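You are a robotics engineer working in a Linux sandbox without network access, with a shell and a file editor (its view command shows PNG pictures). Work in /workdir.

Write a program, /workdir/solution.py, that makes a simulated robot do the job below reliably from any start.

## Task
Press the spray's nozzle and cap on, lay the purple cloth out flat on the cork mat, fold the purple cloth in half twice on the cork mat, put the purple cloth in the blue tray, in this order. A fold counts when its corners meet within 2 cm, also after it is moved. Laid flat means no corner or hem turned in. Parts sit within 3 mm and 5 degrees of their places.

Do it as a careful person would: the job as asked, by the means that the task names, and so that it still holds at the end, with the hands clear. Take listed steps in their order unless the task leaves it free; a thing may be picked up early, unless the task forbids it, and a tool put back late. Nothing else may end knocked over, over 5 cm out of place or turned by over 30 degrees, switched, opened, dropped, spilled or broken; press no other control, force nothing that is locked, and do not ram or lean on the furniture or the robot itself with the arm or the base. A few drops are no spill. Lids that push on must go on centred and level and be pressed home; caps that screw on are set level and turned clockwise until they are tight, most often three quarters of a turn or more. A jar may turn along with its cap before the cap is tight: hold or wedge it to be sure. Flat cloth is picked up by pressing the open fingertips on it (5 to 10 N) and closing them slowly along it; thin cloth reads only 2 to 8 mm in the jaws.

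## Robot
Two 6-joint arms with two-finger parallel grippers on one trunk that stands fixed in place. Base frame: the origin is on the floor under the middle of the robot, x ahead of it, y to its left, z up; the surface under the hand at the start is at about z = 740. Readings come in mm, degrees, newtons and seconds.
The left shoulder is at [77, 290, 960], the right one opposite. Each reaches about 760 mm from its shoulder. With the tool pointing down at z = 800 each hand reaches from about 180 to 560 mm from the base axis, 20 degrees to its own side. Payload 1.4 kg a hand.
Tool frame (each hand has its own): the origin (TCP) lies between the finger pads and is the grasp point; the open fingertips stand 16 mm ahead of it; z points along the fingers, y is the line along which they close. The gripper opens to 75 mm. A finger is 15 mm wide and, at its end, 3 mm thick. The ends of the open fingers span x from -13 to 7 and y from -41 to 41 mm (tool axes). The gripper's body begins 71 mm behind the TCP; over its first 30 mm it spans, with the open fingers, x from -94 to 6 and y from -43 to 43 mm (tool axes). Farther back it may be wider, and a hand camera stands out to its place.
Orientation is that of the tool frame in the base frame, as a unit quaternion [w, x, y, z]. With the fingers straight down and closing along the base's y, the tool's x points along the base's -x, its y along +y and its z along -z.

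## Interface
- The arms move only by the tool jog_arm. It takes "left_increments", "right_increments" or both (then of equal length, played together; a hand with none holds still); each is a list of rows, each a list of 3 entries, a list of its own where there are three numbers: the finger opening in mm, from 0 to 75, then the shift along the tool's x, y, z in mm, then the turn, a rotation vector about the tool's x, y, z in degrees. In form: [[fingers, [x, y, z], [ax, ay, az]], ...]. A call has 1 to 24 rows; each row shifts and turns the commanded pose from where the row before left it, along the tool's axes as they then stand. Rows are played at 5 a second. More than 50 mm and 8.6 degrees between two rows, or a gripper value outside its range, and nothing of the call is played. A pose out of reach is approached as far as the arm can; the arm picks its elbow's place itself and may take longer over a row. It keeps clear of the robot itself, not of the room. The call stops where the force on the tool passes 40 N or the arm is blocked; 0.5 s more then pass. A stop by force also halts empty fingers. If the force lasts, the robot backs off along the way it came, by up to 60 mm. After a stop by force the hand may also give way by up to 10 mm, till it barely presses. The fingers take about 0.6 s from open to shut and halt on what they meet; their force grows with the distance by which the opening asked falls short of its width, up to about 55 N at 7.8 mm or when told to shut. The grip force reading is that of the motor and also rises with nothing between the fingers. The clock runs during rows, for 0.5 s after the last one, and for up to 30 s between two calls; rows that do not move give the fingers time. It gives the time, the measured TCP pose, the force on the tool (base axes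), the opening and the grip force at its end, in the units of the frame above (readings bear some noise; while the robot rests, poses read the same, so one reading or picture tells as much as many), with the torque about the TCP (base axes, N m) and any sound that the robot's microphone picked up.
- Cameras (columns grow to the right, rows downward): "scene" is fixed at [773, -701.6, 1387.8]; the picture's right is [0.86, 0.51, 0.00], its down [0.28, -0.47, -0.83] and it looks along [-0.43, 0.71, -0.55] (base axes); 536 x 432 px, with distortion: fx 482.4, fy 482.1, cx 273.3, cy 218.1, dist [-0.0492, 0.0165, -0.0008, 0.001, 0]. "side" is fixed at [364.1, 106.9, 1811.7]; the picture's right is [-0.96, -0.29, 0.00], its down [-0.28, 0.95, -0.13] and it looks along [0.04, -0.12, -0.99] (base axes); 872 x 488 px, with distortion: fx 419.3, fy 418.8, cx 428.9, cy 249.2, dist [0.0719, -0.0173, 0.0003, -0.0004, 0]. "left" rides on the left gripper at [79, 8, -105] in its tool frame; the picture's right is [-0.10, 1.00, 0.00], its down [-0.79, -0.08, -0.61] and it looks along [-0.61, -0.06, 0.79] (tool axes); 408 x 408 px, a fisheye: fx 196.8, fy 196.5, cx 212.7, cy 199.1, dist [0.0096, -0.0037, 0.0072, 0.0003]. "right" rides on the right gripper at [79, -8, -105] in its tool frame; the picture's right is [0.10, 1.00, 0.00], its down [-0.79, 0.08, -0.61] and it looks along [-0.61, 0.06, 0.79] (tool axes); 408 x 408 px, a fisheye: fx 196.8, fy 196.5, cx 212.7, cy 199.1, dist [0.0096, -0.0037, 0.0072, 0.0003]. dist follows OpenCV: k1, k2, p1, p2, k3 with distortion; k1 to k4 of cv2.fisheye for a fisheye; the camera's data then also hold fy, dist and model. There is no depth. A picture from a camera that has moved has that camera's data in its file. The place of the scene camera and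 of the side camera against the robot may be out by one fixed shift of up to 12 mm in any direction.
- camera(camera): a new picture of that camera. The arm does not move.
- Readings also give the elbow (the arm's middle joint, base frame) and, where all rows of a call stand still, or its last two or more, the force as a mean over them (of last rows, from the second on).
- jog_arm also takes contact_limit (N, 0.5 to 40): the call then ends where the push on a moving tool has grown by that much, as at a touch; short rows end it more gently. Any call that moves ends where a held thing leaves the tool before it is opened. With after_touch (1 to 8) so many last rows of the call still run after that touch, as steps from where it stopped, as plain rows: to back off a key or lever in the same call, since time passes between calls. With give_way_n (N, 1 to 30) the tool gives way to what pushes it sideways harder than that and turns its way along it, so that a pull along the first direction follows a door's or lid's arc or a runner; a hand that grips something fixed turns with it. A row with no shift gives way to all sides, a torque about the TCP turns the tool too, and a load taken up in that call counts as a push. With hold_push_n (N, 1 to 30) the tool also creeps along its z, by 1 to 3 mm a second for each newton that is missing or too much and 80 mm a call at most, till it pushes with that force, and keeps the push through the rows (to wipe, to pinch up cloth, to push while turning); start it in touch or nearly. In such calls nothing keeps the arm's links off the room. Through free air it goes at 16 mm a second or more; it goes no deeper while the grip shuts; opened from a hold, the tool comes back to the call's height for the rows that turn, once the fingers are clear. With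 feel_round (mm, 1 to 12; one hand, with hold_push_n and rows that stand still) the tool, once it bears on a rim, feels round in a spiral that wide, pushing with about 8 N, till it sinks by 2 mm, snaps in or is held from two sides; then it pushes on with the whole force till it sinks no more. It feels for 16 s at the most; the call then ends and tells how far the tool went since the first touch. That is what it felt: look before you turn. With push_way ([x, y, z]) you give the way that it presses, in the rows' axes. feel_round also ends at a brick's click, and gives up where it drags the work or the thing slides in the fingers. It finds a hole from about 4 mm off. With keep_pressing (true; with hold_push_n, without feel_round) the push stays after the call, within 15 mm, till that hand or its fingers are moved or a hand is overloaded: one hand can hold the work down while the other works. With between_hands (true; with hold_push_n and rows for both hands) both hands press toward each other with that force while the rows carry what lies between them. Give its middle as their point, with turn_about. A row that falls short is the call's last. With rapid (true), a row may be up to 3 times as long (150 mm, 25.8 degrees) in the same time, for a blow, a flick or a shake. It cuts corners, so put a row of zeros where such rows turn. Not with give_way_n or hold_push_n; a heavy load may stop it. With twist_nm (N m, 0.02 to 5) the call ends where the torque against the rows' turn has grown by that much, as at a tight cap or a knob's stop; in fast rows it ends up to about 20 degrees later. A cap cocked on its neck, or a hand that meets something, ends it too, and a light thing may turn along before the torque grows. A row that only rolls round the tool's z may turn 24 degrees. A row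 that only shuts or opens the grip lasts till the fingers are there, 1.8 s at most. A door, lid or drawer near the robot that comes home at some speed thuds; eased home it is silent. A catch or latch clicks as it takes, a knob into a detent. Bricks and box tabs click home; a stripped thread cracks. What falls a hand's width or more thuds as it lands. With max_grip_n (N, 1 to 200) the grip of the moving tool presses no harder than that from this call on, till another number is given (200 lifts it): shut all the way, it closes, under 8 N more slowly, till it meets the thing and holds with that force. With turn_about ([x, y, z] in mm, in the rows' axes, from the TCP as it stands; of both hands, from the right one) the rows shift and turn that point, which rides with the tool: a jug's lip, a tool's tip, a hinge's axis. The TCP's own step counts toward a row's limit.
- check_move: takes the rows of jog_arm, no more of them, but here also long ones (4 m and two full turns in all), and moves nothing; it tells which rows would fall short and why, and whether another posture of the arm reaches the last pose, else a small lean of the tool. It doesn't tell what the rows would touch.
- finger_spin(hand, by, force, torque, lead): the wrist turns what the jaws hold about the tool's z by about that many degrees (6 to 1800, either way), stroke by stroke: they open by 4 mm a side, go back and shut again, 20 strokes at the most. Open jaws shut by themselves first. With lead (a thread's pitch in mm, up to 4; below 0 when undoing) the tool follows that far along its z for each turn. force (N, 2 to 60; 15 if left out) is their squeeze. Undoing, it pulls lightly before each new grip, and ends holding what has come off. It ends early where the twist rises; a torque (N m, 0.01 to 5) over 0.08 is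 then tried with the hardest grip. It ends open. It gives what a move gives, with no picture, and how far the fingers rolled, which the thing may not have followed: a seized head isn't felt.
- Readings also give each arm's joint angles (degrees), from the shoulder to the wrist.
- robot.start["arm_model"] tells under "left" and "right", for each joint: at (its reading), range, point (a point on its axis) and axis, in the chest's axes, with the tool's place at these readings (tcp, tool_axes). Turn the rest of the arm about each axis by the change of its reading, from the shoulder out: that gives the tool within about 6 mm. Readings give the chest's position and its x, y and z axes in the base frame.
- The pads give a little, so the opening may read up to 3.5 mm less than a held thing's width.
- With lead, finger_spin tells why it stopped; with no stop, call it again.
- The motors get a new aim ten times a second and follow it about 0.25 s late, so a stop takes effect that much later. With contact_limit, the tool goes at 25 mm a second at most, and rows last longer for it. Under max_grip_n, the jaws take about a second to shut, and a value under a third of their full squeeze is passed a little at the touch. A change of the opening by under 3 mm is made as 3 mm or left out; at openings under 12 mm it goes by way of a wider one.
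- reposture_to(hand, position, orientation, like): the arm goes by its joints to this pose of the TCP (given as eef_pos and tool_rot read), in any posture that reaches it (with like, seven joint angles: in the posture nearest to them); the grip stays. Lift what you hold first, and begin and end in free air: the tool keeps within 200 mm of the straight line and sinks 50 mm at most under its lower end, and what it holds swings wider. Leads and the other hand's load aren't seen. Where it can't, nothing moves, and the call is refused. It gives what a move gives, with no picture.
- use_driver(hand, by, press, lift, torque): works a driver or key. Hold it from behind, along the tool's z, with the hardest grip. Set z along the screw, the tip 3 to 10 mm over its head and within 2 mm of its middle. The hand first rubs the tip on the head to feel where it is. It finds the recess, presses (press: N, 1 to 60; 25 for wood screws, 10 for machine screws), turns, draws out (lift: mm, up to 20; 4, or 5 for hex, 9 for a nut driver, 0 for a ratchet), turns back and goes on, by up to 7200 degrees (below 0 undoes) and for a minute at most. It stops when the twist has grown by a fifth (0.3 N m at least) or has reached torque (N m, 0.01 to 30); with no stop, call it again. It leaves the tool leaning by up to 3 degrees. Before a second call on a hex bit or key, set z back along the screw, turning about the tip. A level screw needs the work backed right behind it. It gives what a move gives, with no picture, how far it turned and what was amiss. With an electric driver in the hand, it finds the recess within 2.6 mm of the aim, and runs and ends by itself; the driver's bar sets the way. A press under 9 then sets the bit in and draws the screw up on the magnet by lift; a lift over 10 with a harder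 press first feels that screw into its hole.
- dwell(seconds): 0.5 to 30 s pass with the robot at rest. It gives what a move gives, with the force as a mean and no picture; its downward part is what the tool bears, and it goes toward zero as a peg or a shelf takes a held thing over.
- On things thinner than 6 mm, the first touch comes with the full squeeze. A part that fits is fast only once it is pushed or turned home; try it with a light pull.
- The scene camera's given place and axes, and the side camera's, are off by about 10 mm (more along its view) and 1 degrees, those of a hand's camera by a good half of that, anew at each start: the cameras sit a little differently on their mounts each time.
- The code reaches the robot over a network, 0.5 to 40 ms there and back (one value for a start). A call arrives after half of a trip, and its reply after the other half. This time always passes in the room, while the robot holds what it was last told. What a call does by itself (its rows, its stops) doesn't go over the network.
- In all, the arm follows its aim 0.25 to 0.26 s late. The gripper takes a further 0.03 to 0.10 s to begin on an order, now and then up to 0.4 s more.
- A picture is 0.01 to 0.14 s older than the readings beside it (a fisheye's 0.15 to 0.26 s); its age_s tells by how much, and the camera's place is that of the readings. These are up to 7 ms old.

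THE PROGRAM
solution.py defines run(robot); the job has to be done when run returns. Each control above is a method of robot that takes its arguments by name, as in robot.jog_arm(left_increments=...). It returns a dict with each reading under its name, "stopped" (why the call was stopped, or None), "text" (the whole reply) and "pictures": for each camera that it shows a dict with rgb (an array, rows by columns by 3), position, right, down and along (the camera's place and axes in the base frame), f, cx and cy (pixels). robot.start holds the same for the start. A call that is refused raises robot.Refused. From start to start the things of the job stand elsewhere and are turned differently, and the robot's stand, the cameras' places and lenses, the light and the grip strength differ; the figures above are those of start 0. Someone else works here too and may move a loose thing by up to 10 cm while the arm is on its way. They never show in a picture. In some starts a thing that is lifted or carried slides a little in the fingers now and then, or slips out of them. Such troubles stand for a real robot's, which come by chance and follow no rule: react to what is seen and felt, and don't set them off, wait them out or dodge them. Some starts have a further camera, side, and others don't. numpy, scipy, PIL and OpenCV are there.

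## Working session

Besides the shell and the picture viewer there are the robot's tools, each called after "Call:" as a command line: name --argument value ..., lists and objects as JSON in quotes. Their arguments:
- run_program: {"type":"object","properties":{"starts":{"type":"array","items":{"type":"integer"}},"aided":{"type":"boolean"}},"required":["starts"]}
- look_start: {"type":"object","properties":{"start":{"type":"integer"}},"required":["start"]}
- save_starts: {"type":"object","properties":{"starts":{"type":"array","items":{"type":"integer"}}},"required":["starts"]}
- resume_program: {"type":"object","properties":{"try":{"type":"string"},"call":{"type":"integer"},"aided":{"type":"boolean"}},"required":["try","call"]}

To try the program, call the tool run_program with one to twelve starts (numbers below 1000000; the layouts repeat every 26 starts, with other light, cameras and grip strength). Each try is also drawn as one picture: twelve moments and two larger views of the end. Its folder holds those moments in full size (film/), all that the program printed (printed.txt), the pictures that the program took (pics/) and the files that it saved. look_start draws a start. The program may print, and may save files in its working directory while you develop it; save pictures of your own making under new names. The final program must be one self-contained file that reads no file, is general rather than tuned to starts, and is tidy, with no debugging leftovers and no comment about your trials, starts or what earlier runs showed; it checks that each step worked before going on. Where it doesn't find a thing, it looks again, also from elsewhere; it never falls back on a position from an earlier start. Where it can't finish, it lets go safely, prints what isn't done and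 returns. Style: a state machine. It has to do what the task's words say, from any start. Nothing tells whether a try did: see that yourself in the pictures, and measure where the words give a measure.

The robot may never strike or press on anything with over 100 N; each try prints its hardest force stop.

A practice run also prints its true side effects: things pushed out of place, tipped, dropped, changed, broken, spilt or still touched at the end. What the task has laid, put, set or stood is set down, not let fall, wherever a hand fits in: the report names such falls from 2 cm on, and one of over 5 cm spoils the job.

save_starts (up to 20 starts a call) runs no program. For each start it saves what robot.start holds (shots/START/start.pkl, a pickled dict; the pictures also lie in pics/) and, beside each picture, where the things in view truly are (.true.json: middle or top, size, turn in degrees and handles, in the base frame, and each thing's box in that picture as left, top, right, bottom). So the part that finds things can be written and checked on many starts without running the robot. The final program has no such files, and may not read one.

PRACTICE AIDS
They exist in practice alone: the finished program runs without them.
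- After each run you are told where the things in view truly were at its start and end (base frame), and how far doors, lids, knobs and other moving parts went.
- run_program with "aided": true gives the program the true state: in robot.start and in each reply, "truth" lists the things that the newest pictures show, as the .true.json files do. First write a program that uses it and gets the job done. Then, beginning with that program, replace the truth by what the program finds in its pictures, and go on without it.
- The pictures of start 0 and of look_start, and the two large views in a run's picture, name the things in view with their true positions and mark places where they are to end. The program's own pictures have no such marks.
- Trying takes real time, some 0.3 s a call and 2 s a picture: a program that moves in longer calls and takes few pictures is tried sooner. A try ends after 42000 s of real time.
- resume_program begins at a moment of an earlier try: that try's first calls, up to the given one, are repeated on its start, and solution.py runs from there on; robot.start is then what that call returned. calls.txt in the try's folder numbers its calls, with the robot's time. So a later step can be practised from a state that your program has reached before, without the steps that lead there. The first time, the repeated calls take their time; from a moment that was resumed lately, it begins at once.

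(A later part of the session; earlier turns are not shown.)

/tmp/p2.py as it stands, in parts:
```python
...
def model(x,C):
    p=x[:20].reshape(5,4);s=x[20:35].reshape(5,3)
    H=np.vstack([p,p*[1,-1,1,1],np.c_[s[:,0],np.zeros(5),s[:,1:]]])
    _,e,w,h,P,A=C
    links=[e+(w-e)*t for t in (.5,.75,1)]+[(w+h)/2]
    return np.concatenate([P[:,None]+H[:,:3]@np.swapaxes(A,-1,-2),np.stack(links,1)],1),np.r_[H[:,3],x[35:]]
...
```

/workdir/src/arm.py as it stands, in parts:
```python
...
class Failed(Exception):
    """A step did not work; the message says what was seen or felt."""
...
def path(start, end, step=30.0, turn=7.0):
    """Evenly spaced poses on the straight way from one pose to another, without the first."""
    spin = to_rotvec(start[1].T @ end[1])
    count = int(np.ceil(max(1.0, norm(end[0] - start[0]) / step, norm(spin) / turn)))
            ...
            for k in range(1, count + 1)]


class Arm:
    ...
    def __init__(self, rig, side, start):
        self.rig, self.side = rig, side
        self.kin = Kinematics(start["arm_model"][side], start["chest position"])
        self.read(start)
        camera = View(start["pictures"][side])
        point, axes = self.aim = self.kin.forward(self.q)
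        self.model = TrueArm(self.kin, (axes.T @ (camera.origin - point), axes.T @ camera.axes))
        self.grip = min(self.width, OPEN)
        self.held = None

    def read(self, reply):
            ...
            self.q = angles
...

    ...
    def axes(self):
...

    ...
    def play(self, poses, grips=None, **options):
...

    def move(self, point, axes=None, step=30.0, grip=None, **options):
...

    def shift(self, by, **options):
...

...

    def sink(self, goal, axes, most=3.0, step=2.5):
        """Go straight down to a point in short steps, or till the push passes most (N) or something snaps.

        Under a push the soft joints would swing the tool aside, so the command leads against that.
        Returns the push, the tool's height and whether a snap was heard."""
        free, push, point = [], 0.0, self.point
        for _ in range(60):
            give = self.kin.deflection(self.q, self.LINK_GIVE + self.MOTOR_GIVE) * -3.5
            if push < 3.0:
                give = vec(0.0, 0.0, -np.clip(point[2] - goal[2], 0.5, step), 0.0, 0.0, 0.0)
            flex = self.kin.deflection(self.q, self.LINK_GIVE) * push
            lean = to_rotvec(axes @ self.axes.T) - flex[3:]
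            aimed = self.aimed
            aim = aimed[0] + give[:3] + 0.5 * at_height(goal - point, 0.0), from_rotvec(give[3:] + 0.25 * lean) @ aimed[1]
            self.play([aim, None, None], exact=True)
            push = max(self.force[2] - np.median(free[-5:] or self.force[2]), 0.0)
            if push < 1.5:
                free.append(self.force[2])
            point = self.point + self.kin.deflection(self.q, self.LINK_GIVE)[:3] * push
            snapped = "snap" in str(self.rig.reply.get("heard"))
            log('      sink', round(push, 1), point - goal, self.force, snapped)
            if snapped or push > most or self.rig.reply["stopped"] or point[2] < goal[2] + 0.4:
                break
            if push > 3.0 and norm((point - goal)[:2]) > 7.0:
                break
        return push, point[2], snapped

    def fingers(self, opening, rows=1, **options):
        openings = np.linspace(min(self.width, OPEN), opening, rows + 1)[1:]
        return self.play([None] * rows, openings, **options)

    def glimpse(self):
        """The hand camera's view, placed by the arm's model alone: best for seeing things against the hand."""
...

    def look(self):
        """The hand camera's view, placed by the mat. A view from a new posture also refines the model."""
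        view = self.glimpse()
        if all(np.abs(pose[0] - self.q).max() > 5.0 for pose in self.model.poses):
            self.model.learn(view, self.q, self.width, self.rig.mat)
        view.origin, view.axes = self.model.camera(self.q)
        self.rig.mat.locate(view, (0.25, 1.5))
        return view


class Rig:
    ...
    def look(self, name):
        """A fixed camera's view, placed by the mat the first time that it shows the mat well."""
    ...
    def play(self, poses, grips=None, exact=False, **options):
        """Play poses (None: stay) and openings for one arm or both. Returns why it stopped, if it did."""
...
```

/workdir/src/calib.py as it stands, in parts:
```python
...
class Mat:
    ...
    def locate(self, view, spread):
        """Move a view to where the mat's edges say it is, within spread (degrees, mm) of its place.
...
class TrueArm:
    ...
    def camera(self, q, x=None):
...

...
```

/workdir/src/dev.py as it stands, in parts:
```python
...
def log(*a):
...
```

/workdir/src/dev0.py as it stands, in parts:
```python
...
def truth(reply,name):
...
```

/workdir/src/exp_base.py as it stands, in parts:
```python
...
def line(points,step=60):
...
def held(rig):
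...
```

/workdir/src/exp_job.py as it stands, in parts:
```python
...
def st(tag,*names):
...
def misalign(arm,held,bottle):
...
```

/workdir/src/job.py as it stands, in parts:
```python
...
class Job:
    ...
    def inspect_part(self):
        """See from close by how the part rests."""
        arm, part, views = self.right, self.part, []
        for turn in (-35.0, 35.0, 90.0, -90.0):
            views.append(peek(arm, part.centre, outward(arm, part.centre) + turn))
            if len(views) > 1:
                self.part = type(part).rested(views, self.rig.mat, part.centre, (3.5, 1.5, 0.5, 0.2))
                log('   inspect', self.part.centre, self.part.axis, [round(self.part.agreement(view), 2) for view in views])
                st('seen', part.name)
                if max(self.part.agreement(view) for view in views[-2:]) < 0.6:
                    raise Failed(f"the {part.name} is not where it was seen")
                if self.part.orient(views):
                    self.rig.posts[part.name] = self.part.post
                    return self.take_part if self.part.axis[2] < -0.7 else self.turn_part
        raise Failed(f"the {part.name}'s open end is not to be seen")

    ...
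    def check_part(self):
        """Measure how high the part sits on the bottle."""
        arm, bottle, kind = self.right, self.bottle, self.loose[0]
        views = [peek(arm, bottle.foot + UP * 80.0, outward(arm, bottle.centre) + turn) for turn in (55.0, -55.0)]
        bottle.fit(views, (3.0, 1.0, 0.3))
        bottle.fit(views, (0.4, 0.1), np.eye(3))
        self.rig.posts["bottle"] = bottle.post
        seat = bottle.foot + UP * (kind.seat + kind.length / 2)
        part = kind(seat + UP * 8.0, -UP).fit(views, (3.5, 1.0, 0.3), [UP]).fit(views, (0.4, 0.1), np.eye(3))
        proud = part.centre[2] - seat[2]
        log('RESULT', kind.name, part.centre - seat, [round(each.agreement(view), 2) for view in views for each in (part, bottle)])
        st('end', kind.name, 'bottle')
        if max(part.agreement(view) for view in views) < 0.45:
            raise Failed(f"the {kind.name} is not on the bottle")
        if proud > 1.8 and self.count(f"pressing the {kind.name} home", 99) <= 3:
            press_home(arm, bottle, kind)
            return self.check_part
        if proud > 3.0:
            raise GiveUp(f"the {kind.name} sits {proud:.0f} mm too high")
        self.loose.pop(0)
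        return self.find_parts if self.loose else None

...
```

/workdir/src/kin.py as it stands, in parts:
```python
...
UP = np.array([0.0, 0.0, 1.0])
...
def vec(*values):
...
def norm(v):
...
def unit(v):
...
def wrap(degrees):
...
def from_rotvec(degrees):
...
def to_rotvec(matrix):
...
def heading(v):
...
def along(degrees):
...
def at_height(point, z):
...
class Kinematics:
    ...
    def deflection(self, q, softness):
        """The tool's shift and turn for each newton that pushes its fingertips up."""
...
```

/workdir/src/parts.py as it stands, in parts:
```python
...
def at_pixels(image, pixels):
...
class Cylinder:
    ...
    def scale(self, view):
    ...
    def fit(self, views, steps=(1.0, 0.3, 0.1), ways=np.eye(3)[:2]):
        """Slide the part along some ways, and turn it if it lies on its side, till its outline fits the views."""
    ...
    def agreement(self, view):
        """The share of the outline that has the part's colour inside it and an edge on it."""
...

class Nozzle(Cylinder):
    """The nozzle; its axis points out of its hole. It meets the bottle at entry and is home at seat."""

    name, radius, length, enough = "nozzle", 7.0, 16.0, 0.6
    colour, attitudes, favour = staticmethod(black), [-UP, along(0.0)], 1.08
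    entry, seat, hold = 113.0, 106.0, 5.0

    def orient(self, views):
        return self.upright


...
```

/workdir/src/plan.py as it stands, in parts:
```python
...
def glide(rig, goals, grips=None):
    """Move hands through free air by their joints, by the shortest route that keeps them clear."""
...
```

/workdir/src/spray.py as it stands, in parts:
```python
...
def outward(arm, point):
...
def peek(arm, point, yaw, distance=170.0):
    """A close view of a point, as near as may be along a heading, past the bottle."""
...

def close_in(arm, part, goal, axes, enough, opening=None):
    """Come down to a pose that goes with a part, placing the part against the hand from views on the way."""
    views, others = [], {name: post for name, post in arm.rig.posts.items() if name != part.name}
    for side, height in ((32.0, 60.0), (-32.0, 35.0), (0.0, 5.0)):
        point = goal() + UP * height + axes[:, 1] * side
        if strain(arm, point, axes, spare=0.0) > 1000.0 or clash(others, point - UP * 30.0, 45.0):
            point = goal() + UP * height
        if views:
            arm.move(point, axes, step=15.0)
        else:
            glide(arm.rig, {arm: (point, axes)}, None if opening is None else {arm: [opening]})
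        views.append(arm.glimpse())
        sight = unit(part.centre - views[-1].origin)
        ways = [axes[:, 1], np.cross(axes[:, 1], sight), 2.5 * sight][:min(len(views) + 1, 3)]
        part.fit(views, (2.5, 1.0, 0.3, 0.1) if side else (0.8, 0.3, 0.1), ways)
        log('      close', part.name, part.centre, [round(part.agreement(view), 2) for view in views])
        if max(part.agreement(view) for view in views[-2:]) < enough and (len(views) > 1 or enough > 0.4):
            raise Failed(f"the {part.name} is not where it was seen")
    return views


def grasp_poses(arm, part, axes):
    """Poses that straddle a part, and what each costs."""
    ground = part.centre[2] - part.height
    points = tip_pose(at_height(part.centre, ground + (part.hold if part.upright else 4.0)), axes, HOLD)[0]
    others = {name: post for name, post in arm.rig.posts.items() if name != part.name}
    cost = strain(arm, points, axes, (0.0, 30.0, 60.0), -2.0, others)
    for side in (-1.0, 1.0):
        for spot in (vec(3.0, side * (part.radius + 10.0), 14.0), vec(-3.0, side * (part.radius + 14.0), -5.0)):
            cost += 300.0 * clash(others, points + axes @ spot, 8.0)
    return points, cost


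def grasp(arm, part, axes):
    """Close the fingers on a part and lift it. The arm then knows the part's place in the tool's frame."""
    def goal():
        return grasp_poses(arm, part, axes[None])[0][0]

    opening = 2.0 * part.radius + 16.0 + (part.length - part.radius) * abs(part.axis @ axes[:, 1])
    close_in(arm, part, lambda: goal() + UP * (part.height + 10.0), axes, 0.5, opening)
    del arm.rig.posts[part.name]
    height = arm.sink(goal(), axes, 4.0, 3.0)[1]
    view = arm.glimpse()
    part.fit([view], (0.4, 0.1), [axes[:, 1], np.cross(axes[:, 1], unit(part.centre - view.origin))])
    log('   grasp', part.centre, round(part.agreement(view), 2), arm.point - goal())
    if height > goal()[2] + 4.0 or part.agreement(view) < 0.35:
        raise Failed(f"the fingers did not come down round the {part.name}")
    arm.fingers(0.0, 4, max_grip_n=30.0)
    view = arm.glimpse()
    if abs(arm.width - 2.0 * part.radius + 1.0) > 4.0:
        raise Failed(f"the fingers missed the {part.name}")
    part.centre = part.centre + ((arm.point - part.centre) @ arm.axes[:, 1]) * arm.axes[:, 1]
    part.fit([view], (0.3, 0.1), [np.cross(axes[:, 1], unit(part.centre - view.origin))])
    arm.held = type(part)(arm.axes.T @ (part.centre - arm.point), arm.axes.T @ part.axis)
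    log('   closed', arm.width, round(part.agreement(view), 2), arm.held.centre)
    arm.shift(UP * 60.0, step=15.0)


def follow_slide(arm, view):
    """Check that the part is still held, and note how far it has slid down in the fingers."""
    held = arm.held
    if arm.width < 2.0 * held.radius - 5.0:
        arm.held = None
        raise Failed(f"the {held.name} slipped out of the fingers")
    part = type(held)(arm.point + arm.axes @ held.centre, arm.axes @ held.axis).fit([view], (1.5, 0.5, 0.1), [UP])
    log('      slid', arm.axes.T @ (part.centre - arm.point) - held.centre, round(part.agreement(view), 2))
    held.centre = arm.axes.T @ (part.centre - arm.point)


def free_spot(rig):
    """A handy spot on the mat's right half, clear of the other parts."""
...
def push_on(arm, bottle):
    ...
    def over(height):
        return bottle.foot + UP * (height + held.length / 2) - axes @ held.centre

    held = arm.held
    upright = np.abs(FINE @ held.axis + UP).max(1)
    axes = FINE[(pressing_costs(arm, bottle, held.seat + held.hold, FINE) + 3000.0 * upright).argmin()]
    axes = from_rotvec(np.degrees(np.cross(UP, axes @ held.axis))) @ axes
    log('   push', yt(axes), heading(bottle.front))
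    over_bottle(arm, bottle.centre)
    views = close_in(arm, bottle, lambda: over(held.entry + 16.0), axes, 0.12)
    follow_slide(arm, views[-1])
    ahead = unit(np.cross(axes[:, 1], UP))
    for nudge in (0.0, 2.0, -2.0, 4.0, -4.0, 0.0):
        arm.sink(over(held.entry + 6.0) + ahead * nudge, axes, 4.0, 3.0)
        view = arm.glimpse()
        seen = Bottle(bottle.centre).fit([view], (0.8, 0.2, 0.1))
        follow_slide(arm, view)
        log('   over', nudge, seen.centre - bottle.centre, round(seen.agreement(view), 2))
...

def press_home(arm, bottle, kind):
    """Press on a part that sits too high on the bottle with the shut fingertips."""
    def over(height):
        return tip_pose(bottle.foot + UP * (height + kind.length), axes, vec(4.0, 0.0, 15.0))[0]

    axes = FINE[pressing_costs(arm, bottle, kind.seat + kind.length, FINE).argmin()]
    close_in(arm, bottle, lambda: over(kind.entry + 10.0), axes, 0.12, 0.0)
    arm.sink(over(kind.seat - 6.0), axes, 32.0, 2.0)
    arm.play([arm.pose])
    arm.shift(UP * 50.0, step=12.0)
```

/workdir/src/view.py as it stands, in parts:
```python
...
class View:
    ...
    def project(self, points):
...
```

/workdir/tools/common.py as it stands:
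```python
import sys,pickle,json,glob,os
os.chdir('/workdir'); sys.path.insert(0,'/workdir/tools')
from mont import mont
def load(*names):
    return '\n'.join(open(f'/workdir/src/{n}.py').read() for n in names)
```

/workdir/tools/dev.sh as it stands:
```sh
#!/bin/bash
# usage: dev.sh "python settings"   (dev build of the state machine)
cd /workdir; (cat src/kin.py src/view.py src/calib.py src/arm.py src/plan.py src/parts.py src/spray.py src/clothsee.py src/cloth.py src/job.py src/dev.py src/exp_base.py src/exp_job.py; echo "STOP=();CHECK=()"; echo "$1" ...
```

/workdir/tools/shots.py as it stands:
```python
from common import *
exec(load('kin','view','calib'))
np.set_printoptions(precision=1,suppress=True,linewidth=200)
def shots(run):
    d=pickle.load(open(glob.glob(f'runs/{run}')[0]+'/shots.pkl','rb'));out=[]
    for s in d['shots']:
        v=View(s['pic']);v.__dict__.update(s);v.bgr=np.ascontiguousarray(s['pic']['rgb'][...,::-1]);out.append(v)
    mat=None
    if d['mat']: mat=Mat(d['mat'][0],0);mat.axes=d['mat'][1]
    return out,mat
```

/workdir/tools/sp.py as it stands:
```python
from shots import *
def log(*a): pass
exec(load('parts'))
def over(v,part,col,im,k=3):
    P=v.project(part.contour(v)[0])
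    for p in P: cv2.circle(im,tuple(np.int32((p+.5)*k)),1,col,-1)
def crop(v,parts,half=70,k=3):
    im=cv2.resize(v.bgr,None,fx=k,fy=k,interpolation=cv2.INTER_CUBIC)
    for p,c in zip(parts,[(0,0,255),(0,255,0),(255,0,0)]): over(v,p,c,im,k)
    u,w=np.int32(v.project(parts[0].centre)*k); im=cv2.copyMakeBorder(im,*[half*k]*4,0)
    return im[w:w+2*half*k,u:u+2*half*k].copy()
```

```bash
cd /workdir; python3 - <<'EOF'
p='src/arm.py'; s=open(p).read()
a=s.index('    def sink('); b=s.index('    def fingers(')
s=s[:a]+'''    def sink(self, goal, axes, most=3.0, step=2.5, onward=False):
        """Go straight down to a point in short steps, or till the push passes most (N), gives way or something snaps.

        Under a push the soft joints would swing the tool aside, so the command leads against that.
        It starts in free air unless it goes onward from a touch. Returns the push, the height and whether it snapped."""
        self.unloaded = self.unloaded if onward else []
        point, push, peak, snapped = self.point, 3.0 * onward, 0.0, False
        for _ in range(60):
            give = self.kin.deflection(self.q, self.LINK_GIVE + self.MOTOR_GIVE) * -3.5
            if push < 3.0:
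                give = vec(0.0, 0.0, -np.clip(point[2] - goal[2], 0.5, step), 0.0, 0.0, 0.0)
            lean = to_rotvec(axes @ self.axes.T) - self.kin.deflection(self.q, self.LINK_GIVE)[3:] * push
            aimed = self.aimed
            aim = aimed[0] + give[:3] + 0.5 * at_height(goal - point, 0.0), from_rotvec(give[3:] + 0.25 * lean) @ aimed[1]
            stopped = self.play([aim, None, None], exact=True)
            push = max(self.force[2] - np.median(self.unloaded[-5:] or self.force[2]), 0.0)
            if push < 1.5:
                self.unloaded.append(self.force[2])
            point = self.point + self.kin.deflection(self.q, self.LINK_GIVE)[:3] * push
            peak, snapped = max(peak, push), "snap" in str(self.rig.reply.get("heard"))
            log('      sink', round(push, 1), point - goal, self.force, snapped)
            if snapped or stopped or not peak - 5.0 < push < most or point[2] < goal[2] + 0.4:
                break
            if push > 3.0 and norm((point - goal)[:2]) > 6.0:
                break
        return push, point[2], snapped

'''+s[b:]
s=s.replace("        self.held = None\n","        self.held, self.unloaded = None, []\n")
s=s.replace('''        view = self.glimpse()
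        if all(''','''        view = self.glimpse()
        if all(''')
open(p,'w').write(s)

p='src/parts.py'; s=open(p).read()
a=s.index('class Nozzle(')
s=s[:a]+'''class Fitting(Cylinder):
    """A part that is pushed on the bottle. Once it is oriented, its axis points out of its open end.

    Its rim meets the bottle at entry and is home at seat; the fingertips hold it at hold over its rim."""

    attitudes = [-UP, along(0.0)]

    def orient(self, views):
        """Tell the open end by the shade inside it. Returns whether a view showed an end well enough."""
        votes = 0.0
        for view in views:
            eye = unit(view.origin - self.centre)
            facing, near = eye @ self.axis, unit(eye - (eye @ self.axis) * self.axis)
            if abs(facing) * self.scale(view) * self.bore > 0.9 + self.bore / 6 and self.agreement(view) > 0.7:
                face = self.centre + np.sign(facing) * self.axis * self.length / 2
                ring = along(np.arange(0.0, 360.0, 30.0))[:, :2] @ [near, np.cross(self.axis, near)]
                shade, light = (np.median(at_pixels(view.image[..., 1], view.project(points)))
                                for points in (face + 0.4 * self.bore * ring, self.lit(face, ring, near)))
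                votes += np.sign(facing) * np.clip(self.shade - shade / light, -0.2, 0.2)
                log('      end', round(facing, 2), round(self.scale(view), 2), round(shade / light, 2))
        self.axis = self.axis * (-1.0 if votes < 0.0 else 1.0)
        return abs(votes) > 0.12


class Nozzle(Fitting):
    name, radius, length, bore, enough, favour, shade = "nozzle", 7.0, 16.0, 2.5, 0.6, 1.08, 0.7
    entry, seat, hold, grip = 112.0, 106.0, 3.5, 55.0
    colour = staticmethod(black)

    def lit(self, face, ring, near):
        return face + 4.5 * ring


class Cap(Fitting):
    name, radius, length, bore, enough, favour, shade = "cap", 13.0, 36.0, 12.0, 0.75, 1.0, 0.5
    entry, seat, hold, grip = 106.0, 93.0, 18.0, 30.0
    colour = staticmethod(teal)

    def lit(self, face, ring, near):
        return self.centre + near * 12.0 + np.linspace(-12.0, 12.0, 12)[:, None] * self.axis
'''
open(p,'w').write(s)

p='src/spray.py'; s=open(p).read()
a=s.index('def close_in('); b=s.index('def grasp_poses(')
s=s[:a]+'''def close_in(arm, part, goal, axes, opening=None):
    """Come straight down to a pose that goes with a part, and return views from the way, placed by the arm's model."""
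    glide(arm.rig, {arm: (goal() + UP * 70.0, axes)}, None if opening is None else {arm: [opening]})
    stops = []
    for height in (70.0, 30.0, 0.0):
        if stops:
            arm.move(goal() + UP * height, axes, step=15.0)
        stops.append((arm.look(), arm.q))
        for view, q in stops:
            view.origin, view.axes = arm.model.camera(q)
        part.fit([view], (2.5, 1.0, 0.3, 0.1))
        log('      close', part.name, part.centre, round(part.agreement(view), 2))
        if part.agreement(view) < part.enough - 0.2:
            raise Failed(f"the {part.name} is not where it was seen")
    return [view for view, _ in stops]


def sight_axes(arm, part, view):
    """Two directions across a view's line of sight to a part, and that line."""
    sight = unit(part.centre - view.origin)
    return [arm.axes[:, 1], np.cross(arm.axes[:, 1], sight), sight]


'''+s[b:]
a=s.index("    close_in(arm, part, lambda: goal() + UP"); b=s.index("def follow_slide")
s=s[:a]+'''    views = close_in(arm, part, lambda: goal() + UP * (part.height + 14.0), axes, opening)
    part.fit(views, (1.0, 0.3, 0.1), sight_axes(arm, part, views[-1]) * vec(1.0, 1.0, 1.5)[:, None])
    del arm.rig.posts[part.name]
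    height = arm.sink(goal(), axes, 4.0, 3.0)[1]
    view = arm.glimpse()
    part.fit([view], (0.4, 0.1), sight_axes(arm, part, view)[:2])
    log('   grasp', part.centre, round(part.agreement(view), 2), arm.point - goal())
    if height > goal()[2] + 5.0 or part.agreement(view) < 0.35:
        raise Failed(f"the fingers did not come down round the {part.name}")
    arm.fingers(0.0, 4, max_grip_n=part.grip)
    view = arm.glimpse()
    if abs(arm.width - 2.0 * part.radius + 1.5) > 4.0:
        raise Failed(f"the fingers missed the {part.name}")
    part.centre = part.centre + ((arm.point - part.centre) @ arm.axes[:, 1]) * arm.axes[:, 1]
    part.fit([view], (0.3, 0.1), sight_axes(arm, part, view)[1:2])
    arm.held = type(part)(arm.axes.T @ (part.centre - arm.point), arm.axes.T @ part.axis)
    arm.held.clear = part.agreement(view)
    log('   closed', arm.width, round(part.agreement(view), 2), arm.held.centre)
    arm.shift(UP * 60.0, step=15.0)


'''+s[b:]
s=s.replace('''    held.centre = arm.axes.T @ (part.centre - arm.point)

''','''    held.centre = arm.axes.T @ (part.centre - arm.point)
    return part.agreement(view) > 0.6 * held.clear

''')
s=s.replace('''"""Check that the part is still held, and note how far it has slid down in the fingers."""''','''"""Note how far the held part has slid down in the fingers. Returns whether it still sits straight in them."""''')
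a=s.index("    views = close_in(arm, bottle, lambda: over(held.entry + 16.0)"); b=s.index("def press_home")
s=s[:a]+'''    view = close_in(arm, bottle, lambda: over(held.entry + 20.0), axes)[-1]
    ahead, clear = unit(np.cross(axes[:, 1], UP)), bottle.agreement(view)
    nudges, touches = [0.0, 2.0, -2.0, 4.0, -4.0], 0
    while nudges and follow_slide(arm, view):
        goal = over(held.seat - 6.0) + ahead * nudges[0]
        misalign(arm, held, bottle)
        early = arm.sink(goal, axes, 3.5, 2.5)[1] - over(held.entry)[2]
        touches += 1
        log('   touched', early)
        if abs(early) > 2.2 and touches < 3:
            sight = sight_axes(arm, bottle, view)[2]
            bottle.centre = bottle.centre + sight * np.clip(early, -8.0, 8.0) / sight[2]
        else:
            push, height, snapped = arm.sink(goal, axes, 30.0, 2.0, onward=True)
            log('   pushed', nudges[0], push, height - over(held.seat)[2], snapped)
            st('pushed', held.name, 'bottle')
            if snapped or (height < over(held.seat)[2] + 1.5 and push > 15.0):
                return True
            nudges.pop(0)
        arm.play([arm.pose])
        arm.move(over(held.entry + 20.0), axes, step=8.0)
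        arm.sink(over(held.entry + 12.0), axes, 4.0, 3.0)
        view = arm.glimpse()
        bottle.fit([view], (1.0, 0.3, 0.1))
        if bottle.agreement(view) < 0.5 * clear:
            raise Failed("the bottle has moved")
    return False


'''+s[b:]
s=s.replace("over(kind.entry + 10.0), axes, 0.12, 0.0)","over(kind.entry + 16.0), axes, 0.0)")
open(p,'w').write(s)

p='src/job.py'; s=open(p).read()
s=s.replace('''        for turn in (-35.0, 35.0, 90.0, -90.0):
            views.append(peek(arm, part.centre, outward(arm, part.centre) + turn))
''','''        out = outward(arm, part.centre)
        for turn in (-35.0, 35.0, None, 90.0, -90.0):
            turn = wrap(2.0 * (heading(self.part.axis) - out)) / 2.0 if turn is None else turn
            views.append(peek(arm, part.centre, out + turn))
''')
open(p,'w').write(s)
EOF
tools/dev.sh "CHECK=('inspect_part',)"
cat > tools/brief.sh <<'EOF'
#!/bin/bash
# usage: brief.sh RUN regex [maxlines]
for d in /workdir/runs/$1*; do echo "== $(basename $d)"; grep -E "$2" $d/dev.txt | sed -e 's/  */ /g; s/np.float64//g' | cut -c1-${W:-150} | head -${3:-40}; done
EOF
chmod +x tools/brief.sh
```

```text
(no output)
```

Call:
run_program --starts '[0]' --aided true

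```text
start 0: the program ran to its end; ended at 270 s after 232 calls; force stops 0; side effects: none; picture: runs/021_start0/film.png
truly, at the start (base frame, mm): screen spray bottle middle [486.0, -245.0, 797.0], turned -74.0 degrees; black spray nozzle middle [389.0, -268.0, 748.0], turned 77.0 degrees; teal spray cap middle [341.0, -250.0, 753.0], turned 71.0 degrees; purple cloth middle [371.0, 322.0, 759.0], its own corners [[451.0, 321.0, 743.0], [423.0, 248.0, 741.0], [302.0, 335.0, 741.0], [381.0, 419.0, 741.0]], 24% lying open; cork mat top [438.0, -20.0, 743.0], turned -90.0 degrees; blue tray top [633.0, 310.0, 744.0], turned -90.0 degrees; new display middle [391.0, -406.0, 755.0], turned -90.0 degrees; cracked display middle [458.0, -557.0, 775.0], turned -90.0 degrees; blue keypad cover middle [458.0, -583.0, 777.0], turned -90.0 degrees; small parts board middle [463.0, -406.0, 746.0], turned -90.0 degrees; red scrap tray middle [463.0, -751.0, 752.0], turned -90.0 degrees
truly, at the end (base frame, mm): screen spray bottle middle [486.0, -245.0, 797.0], turned -74.0 degrees; black spray nozzle middle [487.0, -240.0, 857.0], turned -14.0 degrees; teal spray cap middle [341.0, -250.0, 753.0], turned 71.0 degrees; purple cloth middle [371.0, 322.0, 759.0], its own corners [[451.0, 321.0, 743.0], [423.0, 248.0, 741.0], [302.0, 335.0, 741.0], [381.0, 419.0, 741.0]], 24% lying open; cork mat top [438.0, -20.0, 743.0], turned -90.0 degrees; blue tray top [633.0, 310.0, 744.0], turned -90.0 degrees; small parts board middle [463.0, -406.0, 746.0], turned -90.0 degrees; new display middle [391.0, -406.0, 755.0], turned -90.0 degrees; cracked display middle [458.0, -557.0, 775.0], turned -90.0 degrees; blue keypad cover middle [458.0, -583.0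, 777.0], turned -90.0 degrees; blue tray middle [633.0, 310.0, 755.0], turned -90.0 degrees
EXC p(f"the {kind.name} sits {proud:.0f} mm too high")
<run_path>.GiveUp: the nozzle sits 3 mm too high
```

```bash
cd /workdir; tools/brief.sh 021 "FAILED|MISAL|pushed|touched|RESULT|  end|turn|Error|take |push \(|closed|seen|inspect \[" 60
```

```text
== 021_start0
[64] inspect [ 394.7 -260.9 748. ] [ 0. 0. -1.] [1.0, 1.0]
[64] seen [('nozzle', [394.6, -260.7, 748.0], 77.0, 0)]
[64] end -0.8 0.89 1.01
[64] end -0.69 0.9 0.99
[64] take (10, 15) 5.74 0.33
[87] closed 12.7 0.62 [ 1.7 -0. 11.8]
[88] push (-79, 15) -163.58
[98] MISALIGN ahead -3.1 side 0.0 z 2.7 (-79, 15)
[108] touched -0.41
[118] pushed 0.0 30.19 0.03 False
[118] pushed [('nozzle', [491.5, -234.4, 861.0], -14.0, 1), ('bottle', [491.5, -237.4, 797.0], -74.0, 0)]
[126] RESULT nozzle [0.9 2. 5.5] [0.66, 0.76, 0.58, 0.52]
[126] end [('nozzle', [491.5, -234.4, 860.0], -14.0, 22), ('bottle', [491.5, -237.4, 797.0], -74.0, 0)]
[166] RESULT nozzle [0.5 2. 3.3] [0.5, 0.78, 0.3, 0.57]
[166] end [('nozzle', [492.5, -232.4, 857.0], -14.0, 39), ('bottle', [491.5, -237.4, 797.0], -74.0, 0)]
[199] RESULT nozzle [0.4 2. 3.5] [0.49, 0.75, 0.37, 0.58]
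[199] end [('nozzle', [492.5, -232.4, 857.0], -14.0, 39), ('bottle', [491.5, -237.4, 797.0], -74.0, 0)]
[232] RESULT nozzle [0.4 2. 3.3] [0.46, 0.76, 0.27, 0.55]
[232] end [('nozzle', [492.5, -232.4, 857.0], -14.0, 40), ('bottle', [491.5, -237.4, 797.0], -74.0, 0)]
```

```bash
cd /workdir; sed -n '/STATE take_part/,/STATE check_part/p' runs/021_start0/dev.txt | sed 's/  */ /g' | cut -c1-90 | head -60 | paste - - | cut -c1-170; cat > /tmp/a.py <<'EOF'
import sys; sys.path.insert(0,'tools')
from sp import *
S,mat=shots('021_start0')
for v in S:
    if v.n in (92,95,98,67,70,73,84,87):
        W=lambda n: mat.centre+(np.array(v.truth[n]['centre'])-v.truth['cork mat']['top'])@mat.axes.T
        K,n=(Bottle,'screen spray bottle') if v.n>88 else (Nozzle,'black spray nozzle')
        c=W(n)-(UP*13.5 if v.n>88 else 0)
        a=K(c).fit([v],(1,.3,.1)).centre-c
        o,A=v.origin.copy(),v.axes.copy(); inf=mat.locate(v,(.25,1.5))
        b=K(c).fit([v],(1,.3,.1)).centre-c
        print(v.n,'model',a,'located',b,'moved',v.origin-o,(to_rotvec(v.axes@A.T)).round(2), None if inf is None else np.sqrt(np.diag(np.linalg.inv(inf+np.diag([16.]*3+[.44]*3)))).round(2))
EOF
python3 /tmp/a.py
```

```text
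[64] STATE take_part	[64] take (10, 15) 5.74 0.33
[67] close nozzle [ 395. -260.8 748. ] 1.0	[70] close nozzle [ 395. -260.6 748. ] 1.0
[73] close nozzle [ 395.1 -260.5 748. ] 1.0	[74] sink 0.0 [-2.4 -0.7 24.3] [-0.1 0. 0.6] False
[75] sink 0.0 [-1.3 -0.2 21.1] [-1.4 -0.3 0.1] False	[76] sink 0.0 [-0.4 0.6 17.4] [-1.1 -0.2 0.4] False
[77] sink 0.3 [ 0.4 0.3 14.5] [-0.9 -0. 0.7] False	[78] sink 0.3 [ 0.3 0. 11.6] [-0. 0.1 0.8] False
[79] sink 0.0 [ 0.7 -0.5 8.6] [-0.7 -0.4 0.5] False	[80] sink 0.2 [1.3 0. 5.8] [-0.1 0. 0.7] False
[81] sink 0.0 [-0.7 0.1 3.2] [-0.1 0. 0.4] False	[82] sink 0.0 [-0. -1. -0.1] [0.2 0.2 0.6] False
[84] grasp [ 398.5 -261.2 745.2] 1.0 [-0.9 0.4 -0.9]	[87] closed 12.7 0.62 [ 1.7 -0. 11.8]
[88] STATE push_part	[88] push (-79, 15) -163.58
[92] close bottle [ 491.1 -238.2 783.5] 0.43	[95] close bottle [ 490.7 -239. 783.5] 0.43
[98] close bottle [ 491. -238.1 783.5] 0.44	[98] slid [0.1 0. 0.3] 0.68
[98] MISALIGN ahead -3.1 side 0.0 z 2.7 (-79, 15)	[99] sink 0.0 [-0.4 -0.8 31.5] [0.1 0.1 0.3] False
[100] sink 0.0 [-0. -0.6 28.7] [-0.5 0.1 0.4] False	[101] sink 0.0 [-1.5 -0. 23.9] [ 0.6 -0.1 0.4] False
[102] sink 0.3 [ 0.2 -1.2 23.2] [0.4 0.2 0.7] False	[103] sink 0.0 [-0.3 -0.5 20.7] [-0.2 0. 0.4] False
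[104] sink 0.0 [ 0.1 0. 18.3] [-0.7 -0.1 0.4] False	[105] sink 0.1 [-0.2 -0.5 15.5] [-0.6 -0.4 0.5] False
[106] sink 0.4 [ 0.3 -0.5 13.3] [0.1 0.1 0.7] False	[107] sink 0.3 [ 0.8 -0.2 11.5] [ 0.1 -0.1 0.8] False
[108] sink 8.2 [ 0.8 -0.9 11.6] [1.3 0.2 8.7] False	[108] touched -0.41
[109] sink 9.5 [ 1. -1.4 11.5] [ 1.3 0. 10. ] False	[110] sink 11.7 [ 0.8 -0.1 11.2] [-0.3 -0.2 12.2] False
[111] sink 13.1 [ 0.8 -0.6 11. ] [-1.5 -0.2 13.6] False	[112] sink 18.7 [ 0.9 0.2 11.6] [ 0.9 -0.3 19.1] False
[113] sink 20.4 [ 1. -0.3 11.4] [-0.8 -0.7 20.9] False	[114] sink 23.2 [ 0.5 -0.2 10.8] [-0.6 -0.2 23.6] False
[115] sink 25.1 [-0.5 -0.2 10. ] [-0.8 -0.6 25.6] False	[116] sink 26.4 [-1. 0.4 8.1] [-0.4 -0.7 26.9] False
[117] sink 27.4 [-1.4 -0.1 6.4] [-0.4 -0.7 27.9] False	[118] sink 30.2 [-1.5 -0.3 6. ] [ 0.2 -0.5 30.6] False
[118] pushed 0.0 30.19 0.03 False	[118] pushed [('nozzle', [491.5, -234.4, 861.0], -14.0, 1), ('bottle', [491.5, -237.4, 797
[120] STATE check_part	
67 model [ 0.4 -0.1  0. ] located [ 0.4 -0.3  0. ] moved [-0.  -0.3 -0.1] [ 0.  -0.  -0.1] [0.1 0.1 0.1 0.7 0.3 1. ]
70 model [0.4 0.1 0. ] located [ 0.6 -0.1  0. ] moved [-0.1 -0.2 -0.1] [-0.  -0.1 -0. ] [0.1 0.1 0.1 0.6 0.4 1.1]
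73 model [0.5 0.2 0. ] located [0.2 0.1 0. ] moved [-0.3 -0.2 -0. ] [ 0.1  0.  -0.1] [0.1 0.1 0.1 1.4 0.5 1.2]
84 model [ 1.1 -1.3  0. ] located [ 1.1 -0.1  0. ] moved [-0.1  1.1  0.2] [-0.1 -0.   0.1] [0.1 0.1 0.1 1.4 0.7 1.1]
87 model [ 1.  -0.7  0. ] located [0.5 0.3 0. ] moved [-0.2  0.6 -0.3] [-0.  -0.   0.2] [0.1 0.1 0.1 1.4 0.7 1. ]
92 model [-0.7 -0.8  0. ] located [-0.9 -0.5  0. ] moved [-0.   0.4  0.5] [ 0.  -0.  -0.1] [0.2 0.2 0.1 1.1 1.  0.5]
95 model [-0.7 -1.5  0. ] located [-1.6 -1.1  0. ] moved [-0.4  0.3 -0.3] [ 0.  0. -0.] [0.2 0.2 0.1 1.1 0.9 0.4]
98 model [-0.7 -0.8  0. ] located [-0.8 -0.5  0. ] moved [-0.2  0.3 -0.2] [-0.  0. -0.] [0.2 0.2 0.1 1.1 0.9 1.3]
```

```bash
cd /workdir; python3 - <<'EOF'
p='src/spray.py'; s=open(p).read()
a=s.index('def close_in('); b=s.index('def grasp_poses(')
s=s[:a]+'''def close_in(arm, part, goal, axes, opening=None):
    """Come straight down to a pose that goes with a part, placing the part against the hand on the way."""
    glide(arm.rig, {arm: (goal() + UP * 70.0, axes)}, None if opening is None else {arm: [opening]})
    for height in (70.0, 30.0, 0.0):
        if height < 70.0:
            arm.move(goal() + UP * height, axes, step=15.0)
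        view = arm.look()
        view.origin, view.axes = arm.model.camera(arm.q)
        steep = unit(view.origin - part.centre)[2] > 0.55 or height == 70.0
        part.fit([view], (2.5, 1.0, 0.3, 0.1), np.eye(3)[:2] if steep else [axes[:, 1], UP])
        log('      close', part.name, part.centre, round(part.agreement(view), 2), steep)
        if part.agreement(view) < part.enough - 0.2:
            raise Failed(f"the {part.name} is not where it was seen")
    return view


def across_sight(arm, part, view):
    """Two directions across a view's line of sight to a part."""
    return [arm.axes[:, 1], np.cross(arm.axes[:, 1], unit(part.centre - view.origin))]


'''+s[b:]
s=s.replace('''    views = close_in(arm, part, lambda: goal() + UP * (part.height + 14.0), axes, opening)
    part.fit(views, (1.0, 0.3, 0.1), sight_axes(arm, part, views[-1]) * vec(1.0, 1.0, 1.5)[:, None])
''','''    close_in(arm, part, lambda: goal() + UP * (part.height + 14.0), axes, opening)
''')
s=s.replace("sight_axes(arm, part, view)[:2]","across_sight(arm, part, view)").replace("sight_axes(arm, part, view)[1:2]","across_sight(arm, part, view)[1:]")
a=s.index("    view = close_in(arm, bottle, lambda: over(held.entry + 20.0)"); b=s.index("def press_home")
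s=s[:a]+'''    view = close_in(arm, bottle, lambda: over(held.entry + 18.0), axes)
    ahead, clear = unit(np.cross(axes[:, 1], UP)), bottle.agreement(view)
    for nudge in (0.0, 1.5, -1.5, 3.2, -3.2, 0.0):
        if not follow_slide(arm, view):
            return False
        goal = over(held.seat - 6.0) + ahead * nudge
        misalign(arm, held, bottle)
        push, touch, snapped = arm.sink(goal, axes, 3.5, 2.5)
        log('   touched', touch - over(held.entry)[2])
        if not snapped:
            push, height, snapped = arm.sink(goal, axes, 14.0, 2.0, onward=True)
        if not snapped and push > 10.0 and height < max(touch - 1.0, over(held.seat + 2.0)[2]):
            push, height, snapped = arm.sink(goal, axes, 28.0, 2.0, onward=True)
        log('   pushed', nudge, push, height - touch, height - over(held.seat)[2], snapped)
        st('pushed', held.name, 'bottle')
        if snapped or push > 20.0 and follow_slide(arm, arm.glimpse()) and height < over(held.seat + 3.5)[2]:
            return True
        arm.play([arm.pose])
        arm.move(over(held.entry + 24.0), axes, step=8.0)
        arm.sink(over(held.entry + 16.0), axes, 4.0, 3.0)
        view = arm.glimpse()
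        if bottle.fit([view], (1.0, 0.3, 0.1)).agreement(view) < 0.5 * clear:
            raise Failed("the bottle has moved")
    return False


'''+s[b:]
s=s.replace("        push, touch, snapped = arm.sink(goal, axes, 3.5, 2.5)\n","        push, touch, snapped = arm.sink(goal, axes, 3.5, 2.5)\n        height = touch\n")
open(p,'w').write(s)
p='src/job.py'; s=open(p).read()
s=s.replace('''        bottle.fit(views, (3.0, 1.0, 0.3))
        bottle.fit(views, (0.4, 0.1), np.eye(3))
''','''        bottle.fit(views, (3.0, 1.0, 0.3, 0.1))
''').replace(".fit(views, (3.5, 1.0, 0.3), [UP]).fit(views, (0.4, 0.1), np.eye(3))",".fit(views, (3.5, 1.0, 0.3, 0.1), [UP])")
open(p,'w').write(s)
EOF
tools/dev.sh "CHECK=('inspect_part',)"
```

```text
(no output)
```

Call:
run_program --starts '[0,19]' --aided true

```text
start 0: the program ran to its end; ended at 274 s after 247 calls; force stops 0; side effects: none; picture: runs/022_start0/film.png
truly, at the start (base frame, mm): screen spray bottle middle [486.0, -245.0, 797.0], turned -74.0 degrees; black spray nozzle middle [389.0, -268.0, 748.0], turned 77.0 degrees; teal spray cap middle [341.0, -250.0, 753.0], turned 71.0 degrees; purple cloth middle [371.0, 322.0, 759.0], its own corners [[451.0, 321.0, 743.0], [423.0, 248.0, 741.0], [302.0, 335.0, 741.0], [381.0, 419.0, 741.0]], 24% lying open; cork mat top [438.0, -20.0, 743.0], turned -90.0 degrees; blue tray top [633.0, 310.0, 744.0], turned -90.0 degrees; new display middle [391.0, -406.0, 755.0], turned -90.0 degrees; cracked display middle [458.0, -557.0, 775.0], turned -90.0 degrees; blue keypad cover middle [458.0, -583.0, 777.0], turned -90.0 degrees; small parts board middle [463.0, -406.0, 746.0], turned -90.0 degrees; red scrap tray middle [463.0, -751.0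, 752.0], turned -90.0 degrees
truly, at the end (base frame, mm): screen spray bottle middle [485.0, -243.0, 797.0], turned -74.0 degrees; black spray nozzle middle [485.0, -243.0, 855.0], turned 162.0 degrees; teal spray cap middle [485.0, -243.0, 850.0], turned 98.0 degrees; purple cloth middle [371.0, 322.0, 759.0], its own corners [[451.0, 321.0, 743.0], [423.0, 248.0, 741.0], [302.0, 335.0, 741.0], [381.0, 419.0, 741.0]], 24% lying open; cork mat top [438.0, -20.0, 743.0], turned -90.0 degrees; blue tray top [633.0, 310.0, 744.0], turned -90.0 degrees; small parts board middle [463.0, -406.0, 746.0], turned -90.0 degrees; new display middle [391.0, -406.0, 755.0], turned -90.0 degrees; cracked display middle [458.0, -557.0, 775.0], turned -90.0 degrees; blue keypad cover middle [458.0, -583.0, 777.0], turned -90.0 degrees; blue tray middle [633.0, 310.0, 755.0], turned -90.0 degrees

start 19: the program ran to its end; ended at 269 s after 250 calls; force stops 0; side effects: none; picture: runs/022_start19/film.png
truly, at the start (base frame, mm): screen spray bottle middle [672.0, -320.0, 797.0], turned -100.0 degrees; black spray nozzle middle [499.0, -357.0, 748.0], turned 77.0 degrees; teal spray cap middle [400.0, -345.0, 753.0], turned -159.0 degrees; purple cloth middle [443.0, 279.0, 760.0], its own corners [[512.0, 337.0, 746.0], [509.0, 250.0, 741.0], [369.0, 229.0, 741.0], [363.0, 367.0, 741.0]], 28% lying open; cork mat top [488.0, -70.0, 743.0], turned -90.0 degrees; blue tray top [683.0, 260.0, 744.0], turned -90.0 degrees; new display middle [441.0, -456.0, 755.0], turned -90.0 degrees; cracked display middle [508.0, -607.0, 775.0], turned -90.0 degrees; small parts board middle [513.0, -456.0, 746.0], turned -90.0 degrees; blue keypad cover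 middle [508.0, -633.0, 777.0], turned -90.0 degrees
truly, at the end (base frame, mm): screen spray bottle middle [673.0, -320.0, 797.0], turned -100.0 degrees; black spray nozzle middle [673.0, -320.0, 854.0], turned 77.0 degrees; teal spray cap middle [673.0, -320.0, 850.0], turned 72.0 degrees; purple cloth middle [443.0, 279.0, 760.0], its own corners [[512.0, 337.0, 746.0], [509.0, 250.0, 741.0], [369.0, 229.0, 741.0], [363.0, 367.0, 741.0]], 28% lying open; cork mat top [488.0, -70.0, 743.0], turned -90.0 degrees; blue tray top [683.0, 260.0, 744.0], turned -90.0 degrees; small parts board middle [513.0, -456.0, 746.0], turned -90.0 degrees; new display middle [441.0, -456.0, 755.0], turned -90.0 degrees; cracked display middle [508.0, -607.0, 775.0], turned -90.0 degrees; keypad cellphone leaflet middle [747.0, -633.0, 873.0], turned -90.0 degrees; blue keypad cover middle [508.0, -633.0, 777.0], turned -90.0 degrees
```

```bash
cd /workdir; tools/brief.sh 022 "FAILED|MISAL|pushed|touched|RESULT|\]     end|turn|Error|take |push \(|closed" 40
```

```text
== 022_start0
[64] take (10, 15) 5.73 0.33
[87] closed 12.5 0.59 [ 3. 0. 11.4]
[88] push (95, 15) -161.68
[98] MISALIGN ahead -0.3 side -0.3 z -0.4 (94, 15)
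[107] touched -0.12
[112] pushed 0.0 16.11 -4.23 1.65 True
[112] pushed [('nozzle', [490.5, -235.4, 855.0], 162.0, 0), ('bottle', [490.5, -235.4, 797.0], -74.0, 0)]
[120] RESULT nozzle [0. 0. 1.3] [0.79, 0.74, 0.68, 0.55]
[120] end [('nozzle', [490.5, -235.4, 855.0], 162.0, 0), ('bottle', [490.5, -235.4, 797.0], -74.0, 0)]
[140] STATE turn_part
[140] turn cap (70, 45) (105, -45) 40.2 8.0 [-0. -0. -1.]
[163] closed 25.1 0.74 [2.2 0. 8.4]
[184] take (29, 10) 0.85 0.03
[210] closed 25.1 0.69 [ 2. 0. 14.8]
[211] push (25, 10) -162.29
[221] MISALIGN ahead 0.8 side -0.4 z -0.3 (24, 10)
[235] touched -12.6
[239] pushed 0.0 16.27 -0.77 -0.36 True
[239] pushed [('cap', [490.5, -235.4, 850.0], 98.0, 0), ('bottle', [490.5, -235.4, 797.0], -74.0, 0)]
[247] RESULT cap [ 0. 0. -0.7] [0.97, 0.75, 0.92, 0.54]
[247] end [('cap', [490.5, -235.4, 850.0], 98.0, 0), ('bottle', [490.5, -235.4, 797.0], -74.0, 0)]
== 022_start19
[61] take (-4, 35) 77.34 0.07
[83] closed 12.8 0.66 [ 4.3 -0. 11.3]
[84] push (-4, 35) -179.41
[94] MISALIGN ahead -2.7 side -0.0 z 3.9 (-4, 34)
[103] touched -0.19
[107] pushed 0.0 15.28 -5.14 0.67 True
[107] pushed [('nozzle', [659.6, -305.2, 854.0], 77.0, 1), ('bottle', [659.6, -305.2, 797.0], -100.0, 0)]
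[115] RESULT nozzle [ 0. 0. -2.] [0.52, 0.66, 0.71, 0.77]
[115] end [('nozzle', [659.6, -305.2, 854.0], 76.0, 0), ('bottle', [659.6, -305.2, 797.0], -100.0, 0)]
[132] STATE turn_part
[132] turn cap (19, -35) (-65, 50) 132.83 46.59 [-0. 0.1 -1. ]
[160] closed 25.2 0.86 [-5.7 -0. 10.1]
[184] take (20, 38) 81.41 0.24
[210] closed 25.2 0.53 [ 8.9 0. 15.4]
[211] push (-20, 38) 177.25
[221] MISALIGN ahead 0.2 side 0.8 z -0.6 (-19, 37)
[228] touched 14.48
[242] pushed 0.0 17.17 -30.09 -2.61 True
[242] pushed [('cap', [667.6, -308.3, 851.0], 72.0, 5), ('bottle', [663.6, -307.2, 798.0], -100.0, 4)]
[250] RESULT cap [ 0. 0. -2.4] [0.9, 0.77, 0.89, 0.77]
[250] end [('cap', [659.6, -306.2, 850.0], 72.0, 0), ('bottle', [659.6, -306.2, 797.0], -100.0, 0)]
```

```bash
cd /workdir; awk -F'[][]' '$2>=211 && $2<=242' runs/022_start19/dev.txt | sed 's/  */ /g;s/False//' | cut -c1-80 | paste - - | cut -c1-170; awk -F'[][]' '$2>=184 && $2<=210' runs/022_start19/dev.txt | grep -v sink | cut -c1-120
```

```text
[211] STATE push_part	[211] push (-20, 38) 177.25
[215] close bottle [ 675.2 -308.9 783.5] 0.79 True	[218] close bottle [ 675.6 -310.2 783.5] 0.78 True
[221] close bottle [ 670.4 -311. 783.5] 0.81 True	[221] slid [-0.1 0. -0.1] 0.74
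[221] MISALIGN ahead 0.2 side 0.8 z -0.6 (-19, 37)	[222] sink 0.0 [ 4.9 0.2 35.9] [2. 0.8 3.7] 
[223] sink 1.1 [ 4. 0.1 35.8] [2. 0.6 4.8] 	[224] sink 0.0 [ 1.1 -0.4 34. ] [-2.8 0.5 1.1] 
[225] sink 2.9 [ 4.7 -0.4 35.8] [1.1 0.4 6.7] 	[226] sink 1.3 [ 3.3 0.2 34.2] [-0.7 0.5 5. ] 
[227] sink 0.0 [ 0.5 -0. 32.6] [-2.9 0.9 4. ] 	[228] sink 3.8 [ 4.2 -0.4 33.5] [1.1 0.9 7.8] 
[228] touched 14.48	[229] sink 0.0 [-8.7 0.8 18.8] [-1.3 0.1 2.7] 
[230] sink 0.5 [-2.7 0.9 17.7] [0.6 0.2 4.5] 	[231] sink 0.0 [-2.3 0.2 17. ] [-3.1 -0.4 2.6] 
[232] sink 2.9 [ 3. -1.5 18.2] [0.4 0.1 6.9] 	[233] sink 0.0 [-4.9 -0.5 10.9] [1.1 0.1 2.8] 
[234] sink 0.0 [-3.5 -0.1 8.2] [0.7 0.4 1.6] 	[235] sink 0.0 [-1.5 -0.5 6.6] [-2.6 0.2 0.2] 
[236] sink 1.8 [0.2 0.6 6.7] [1.6 0.3 4.4] 	[237] sink 3.0 [1.6 0.8 6.3] [1.7 0.2 5.6] 
[238] sink 5.5 [ 2.1 -0.1 5.3] [1.7 0.2 8. ] 	[239] sink 4.6 [ 1.3 -0.7 2.9] [-1.9 0.4 7.1] 
[240] sink 10.1 [ 3.9 -0.9 4. ] [-1.5 0.3 12.7] 	[241] sink 15.1 [ 5. -1.3 4.4] [-1.4 0.6 17.6] 
[242] TEXT heard: snap	[242] sink 17.2 [ 6.1 -1.6 3.4] [-2.5 0.8 19.8] True
[242] pushed 0.0 17.17 -30.09 -2.61 True	[242] pushed [('cap', [667.6, -308.3, 851.0], 72.0, 5), ('bottle', [663.6, -307.
[184]    inspect [ 400.7 -159.9  761. ] [ 0.  0. -1.] [0.8, 0.88]
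[184]     seen [('cap', [400.3, -160.2, 761.0], 111.0, 0)]
[184]       end -0.67 0.9 2.16
[184]       end -0.69 0.92 1.8
[184] STATE take_part
[184]    take (20, 38) 81.41 0.24
[187]       close cap [ 401.4 -158.2  761. ] 0.75 True
[190]       close cap [ 400.5 -159.   761. ] 0.78 True
[193]       close cap [ 400.7 -158.9  761. ] 0.68 True
[207]    grasp [ 400.5 -158.8  760.6] 0.5 [-0.3  0.1  0.3]
[210]    closed 25.2 0.53 [ 8.9  0.  15.4]
```

```bash
cd /workdir; cat tools/joints.py | head -30
```

```text
from common import *
exec(load('kin'))
np.set_printoptions(precision=2,suppress=True,linewidth=200)
def jac(K,q):
    p,A=K.forward(q); J=[]
    for d in np.eye(6)*1e-3:
        p2,A2=K.forward(q+d); J.append(np.r_[(p2-p)/1000/np.radians(1e-3),to_rotvec(A2@A.T)/1e-3])
    return np.array(J).T
def data(run,side='right'):
    st,calls=pickle.load(open(f'runs/{run}/calls.pkl','rb'))
    K=Kinematics(st['arm_model'][side],st['chest position'])
    def rq(r):
        a=np.delete(np.array(r[side+'_joint angles'],float),2)
        return K.inverse(np.array(r[side+'_eef_pos']),K.forward(a)[1])
    p,A=K.forward(rq(st)); out=[]
    for n,name,k,r in calls:
        for g,s,t in k.get(side+'_increments',[]):
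            p=p+A@np.array(s);A=A@from_rotvec(t)
        q=rq(r); w=np.r_[r[side+'_ft_force'],r[side+'_moment']]
        out.append((n,K.inverse(p,A),q,jac(K,q).T@w,p,K.forward(q)[0],w))
    return K,[np.array(x) for x in zip(*out)]
if __name__=='__main__':
    K,(n,qc,q,tau,pc,p,w)=data(sys.argv[1])
    for i in range(int(sys.argv[2]),int(sys.argv[3])): print(n[i],'cmd',(pc[i]-pc[int(sys.argv[2])]).round(1),'miss',(p-pc)[i].round(1),'dq',(q-qc)[i],'tau',tau[i],w[i,:3].round(1))
```

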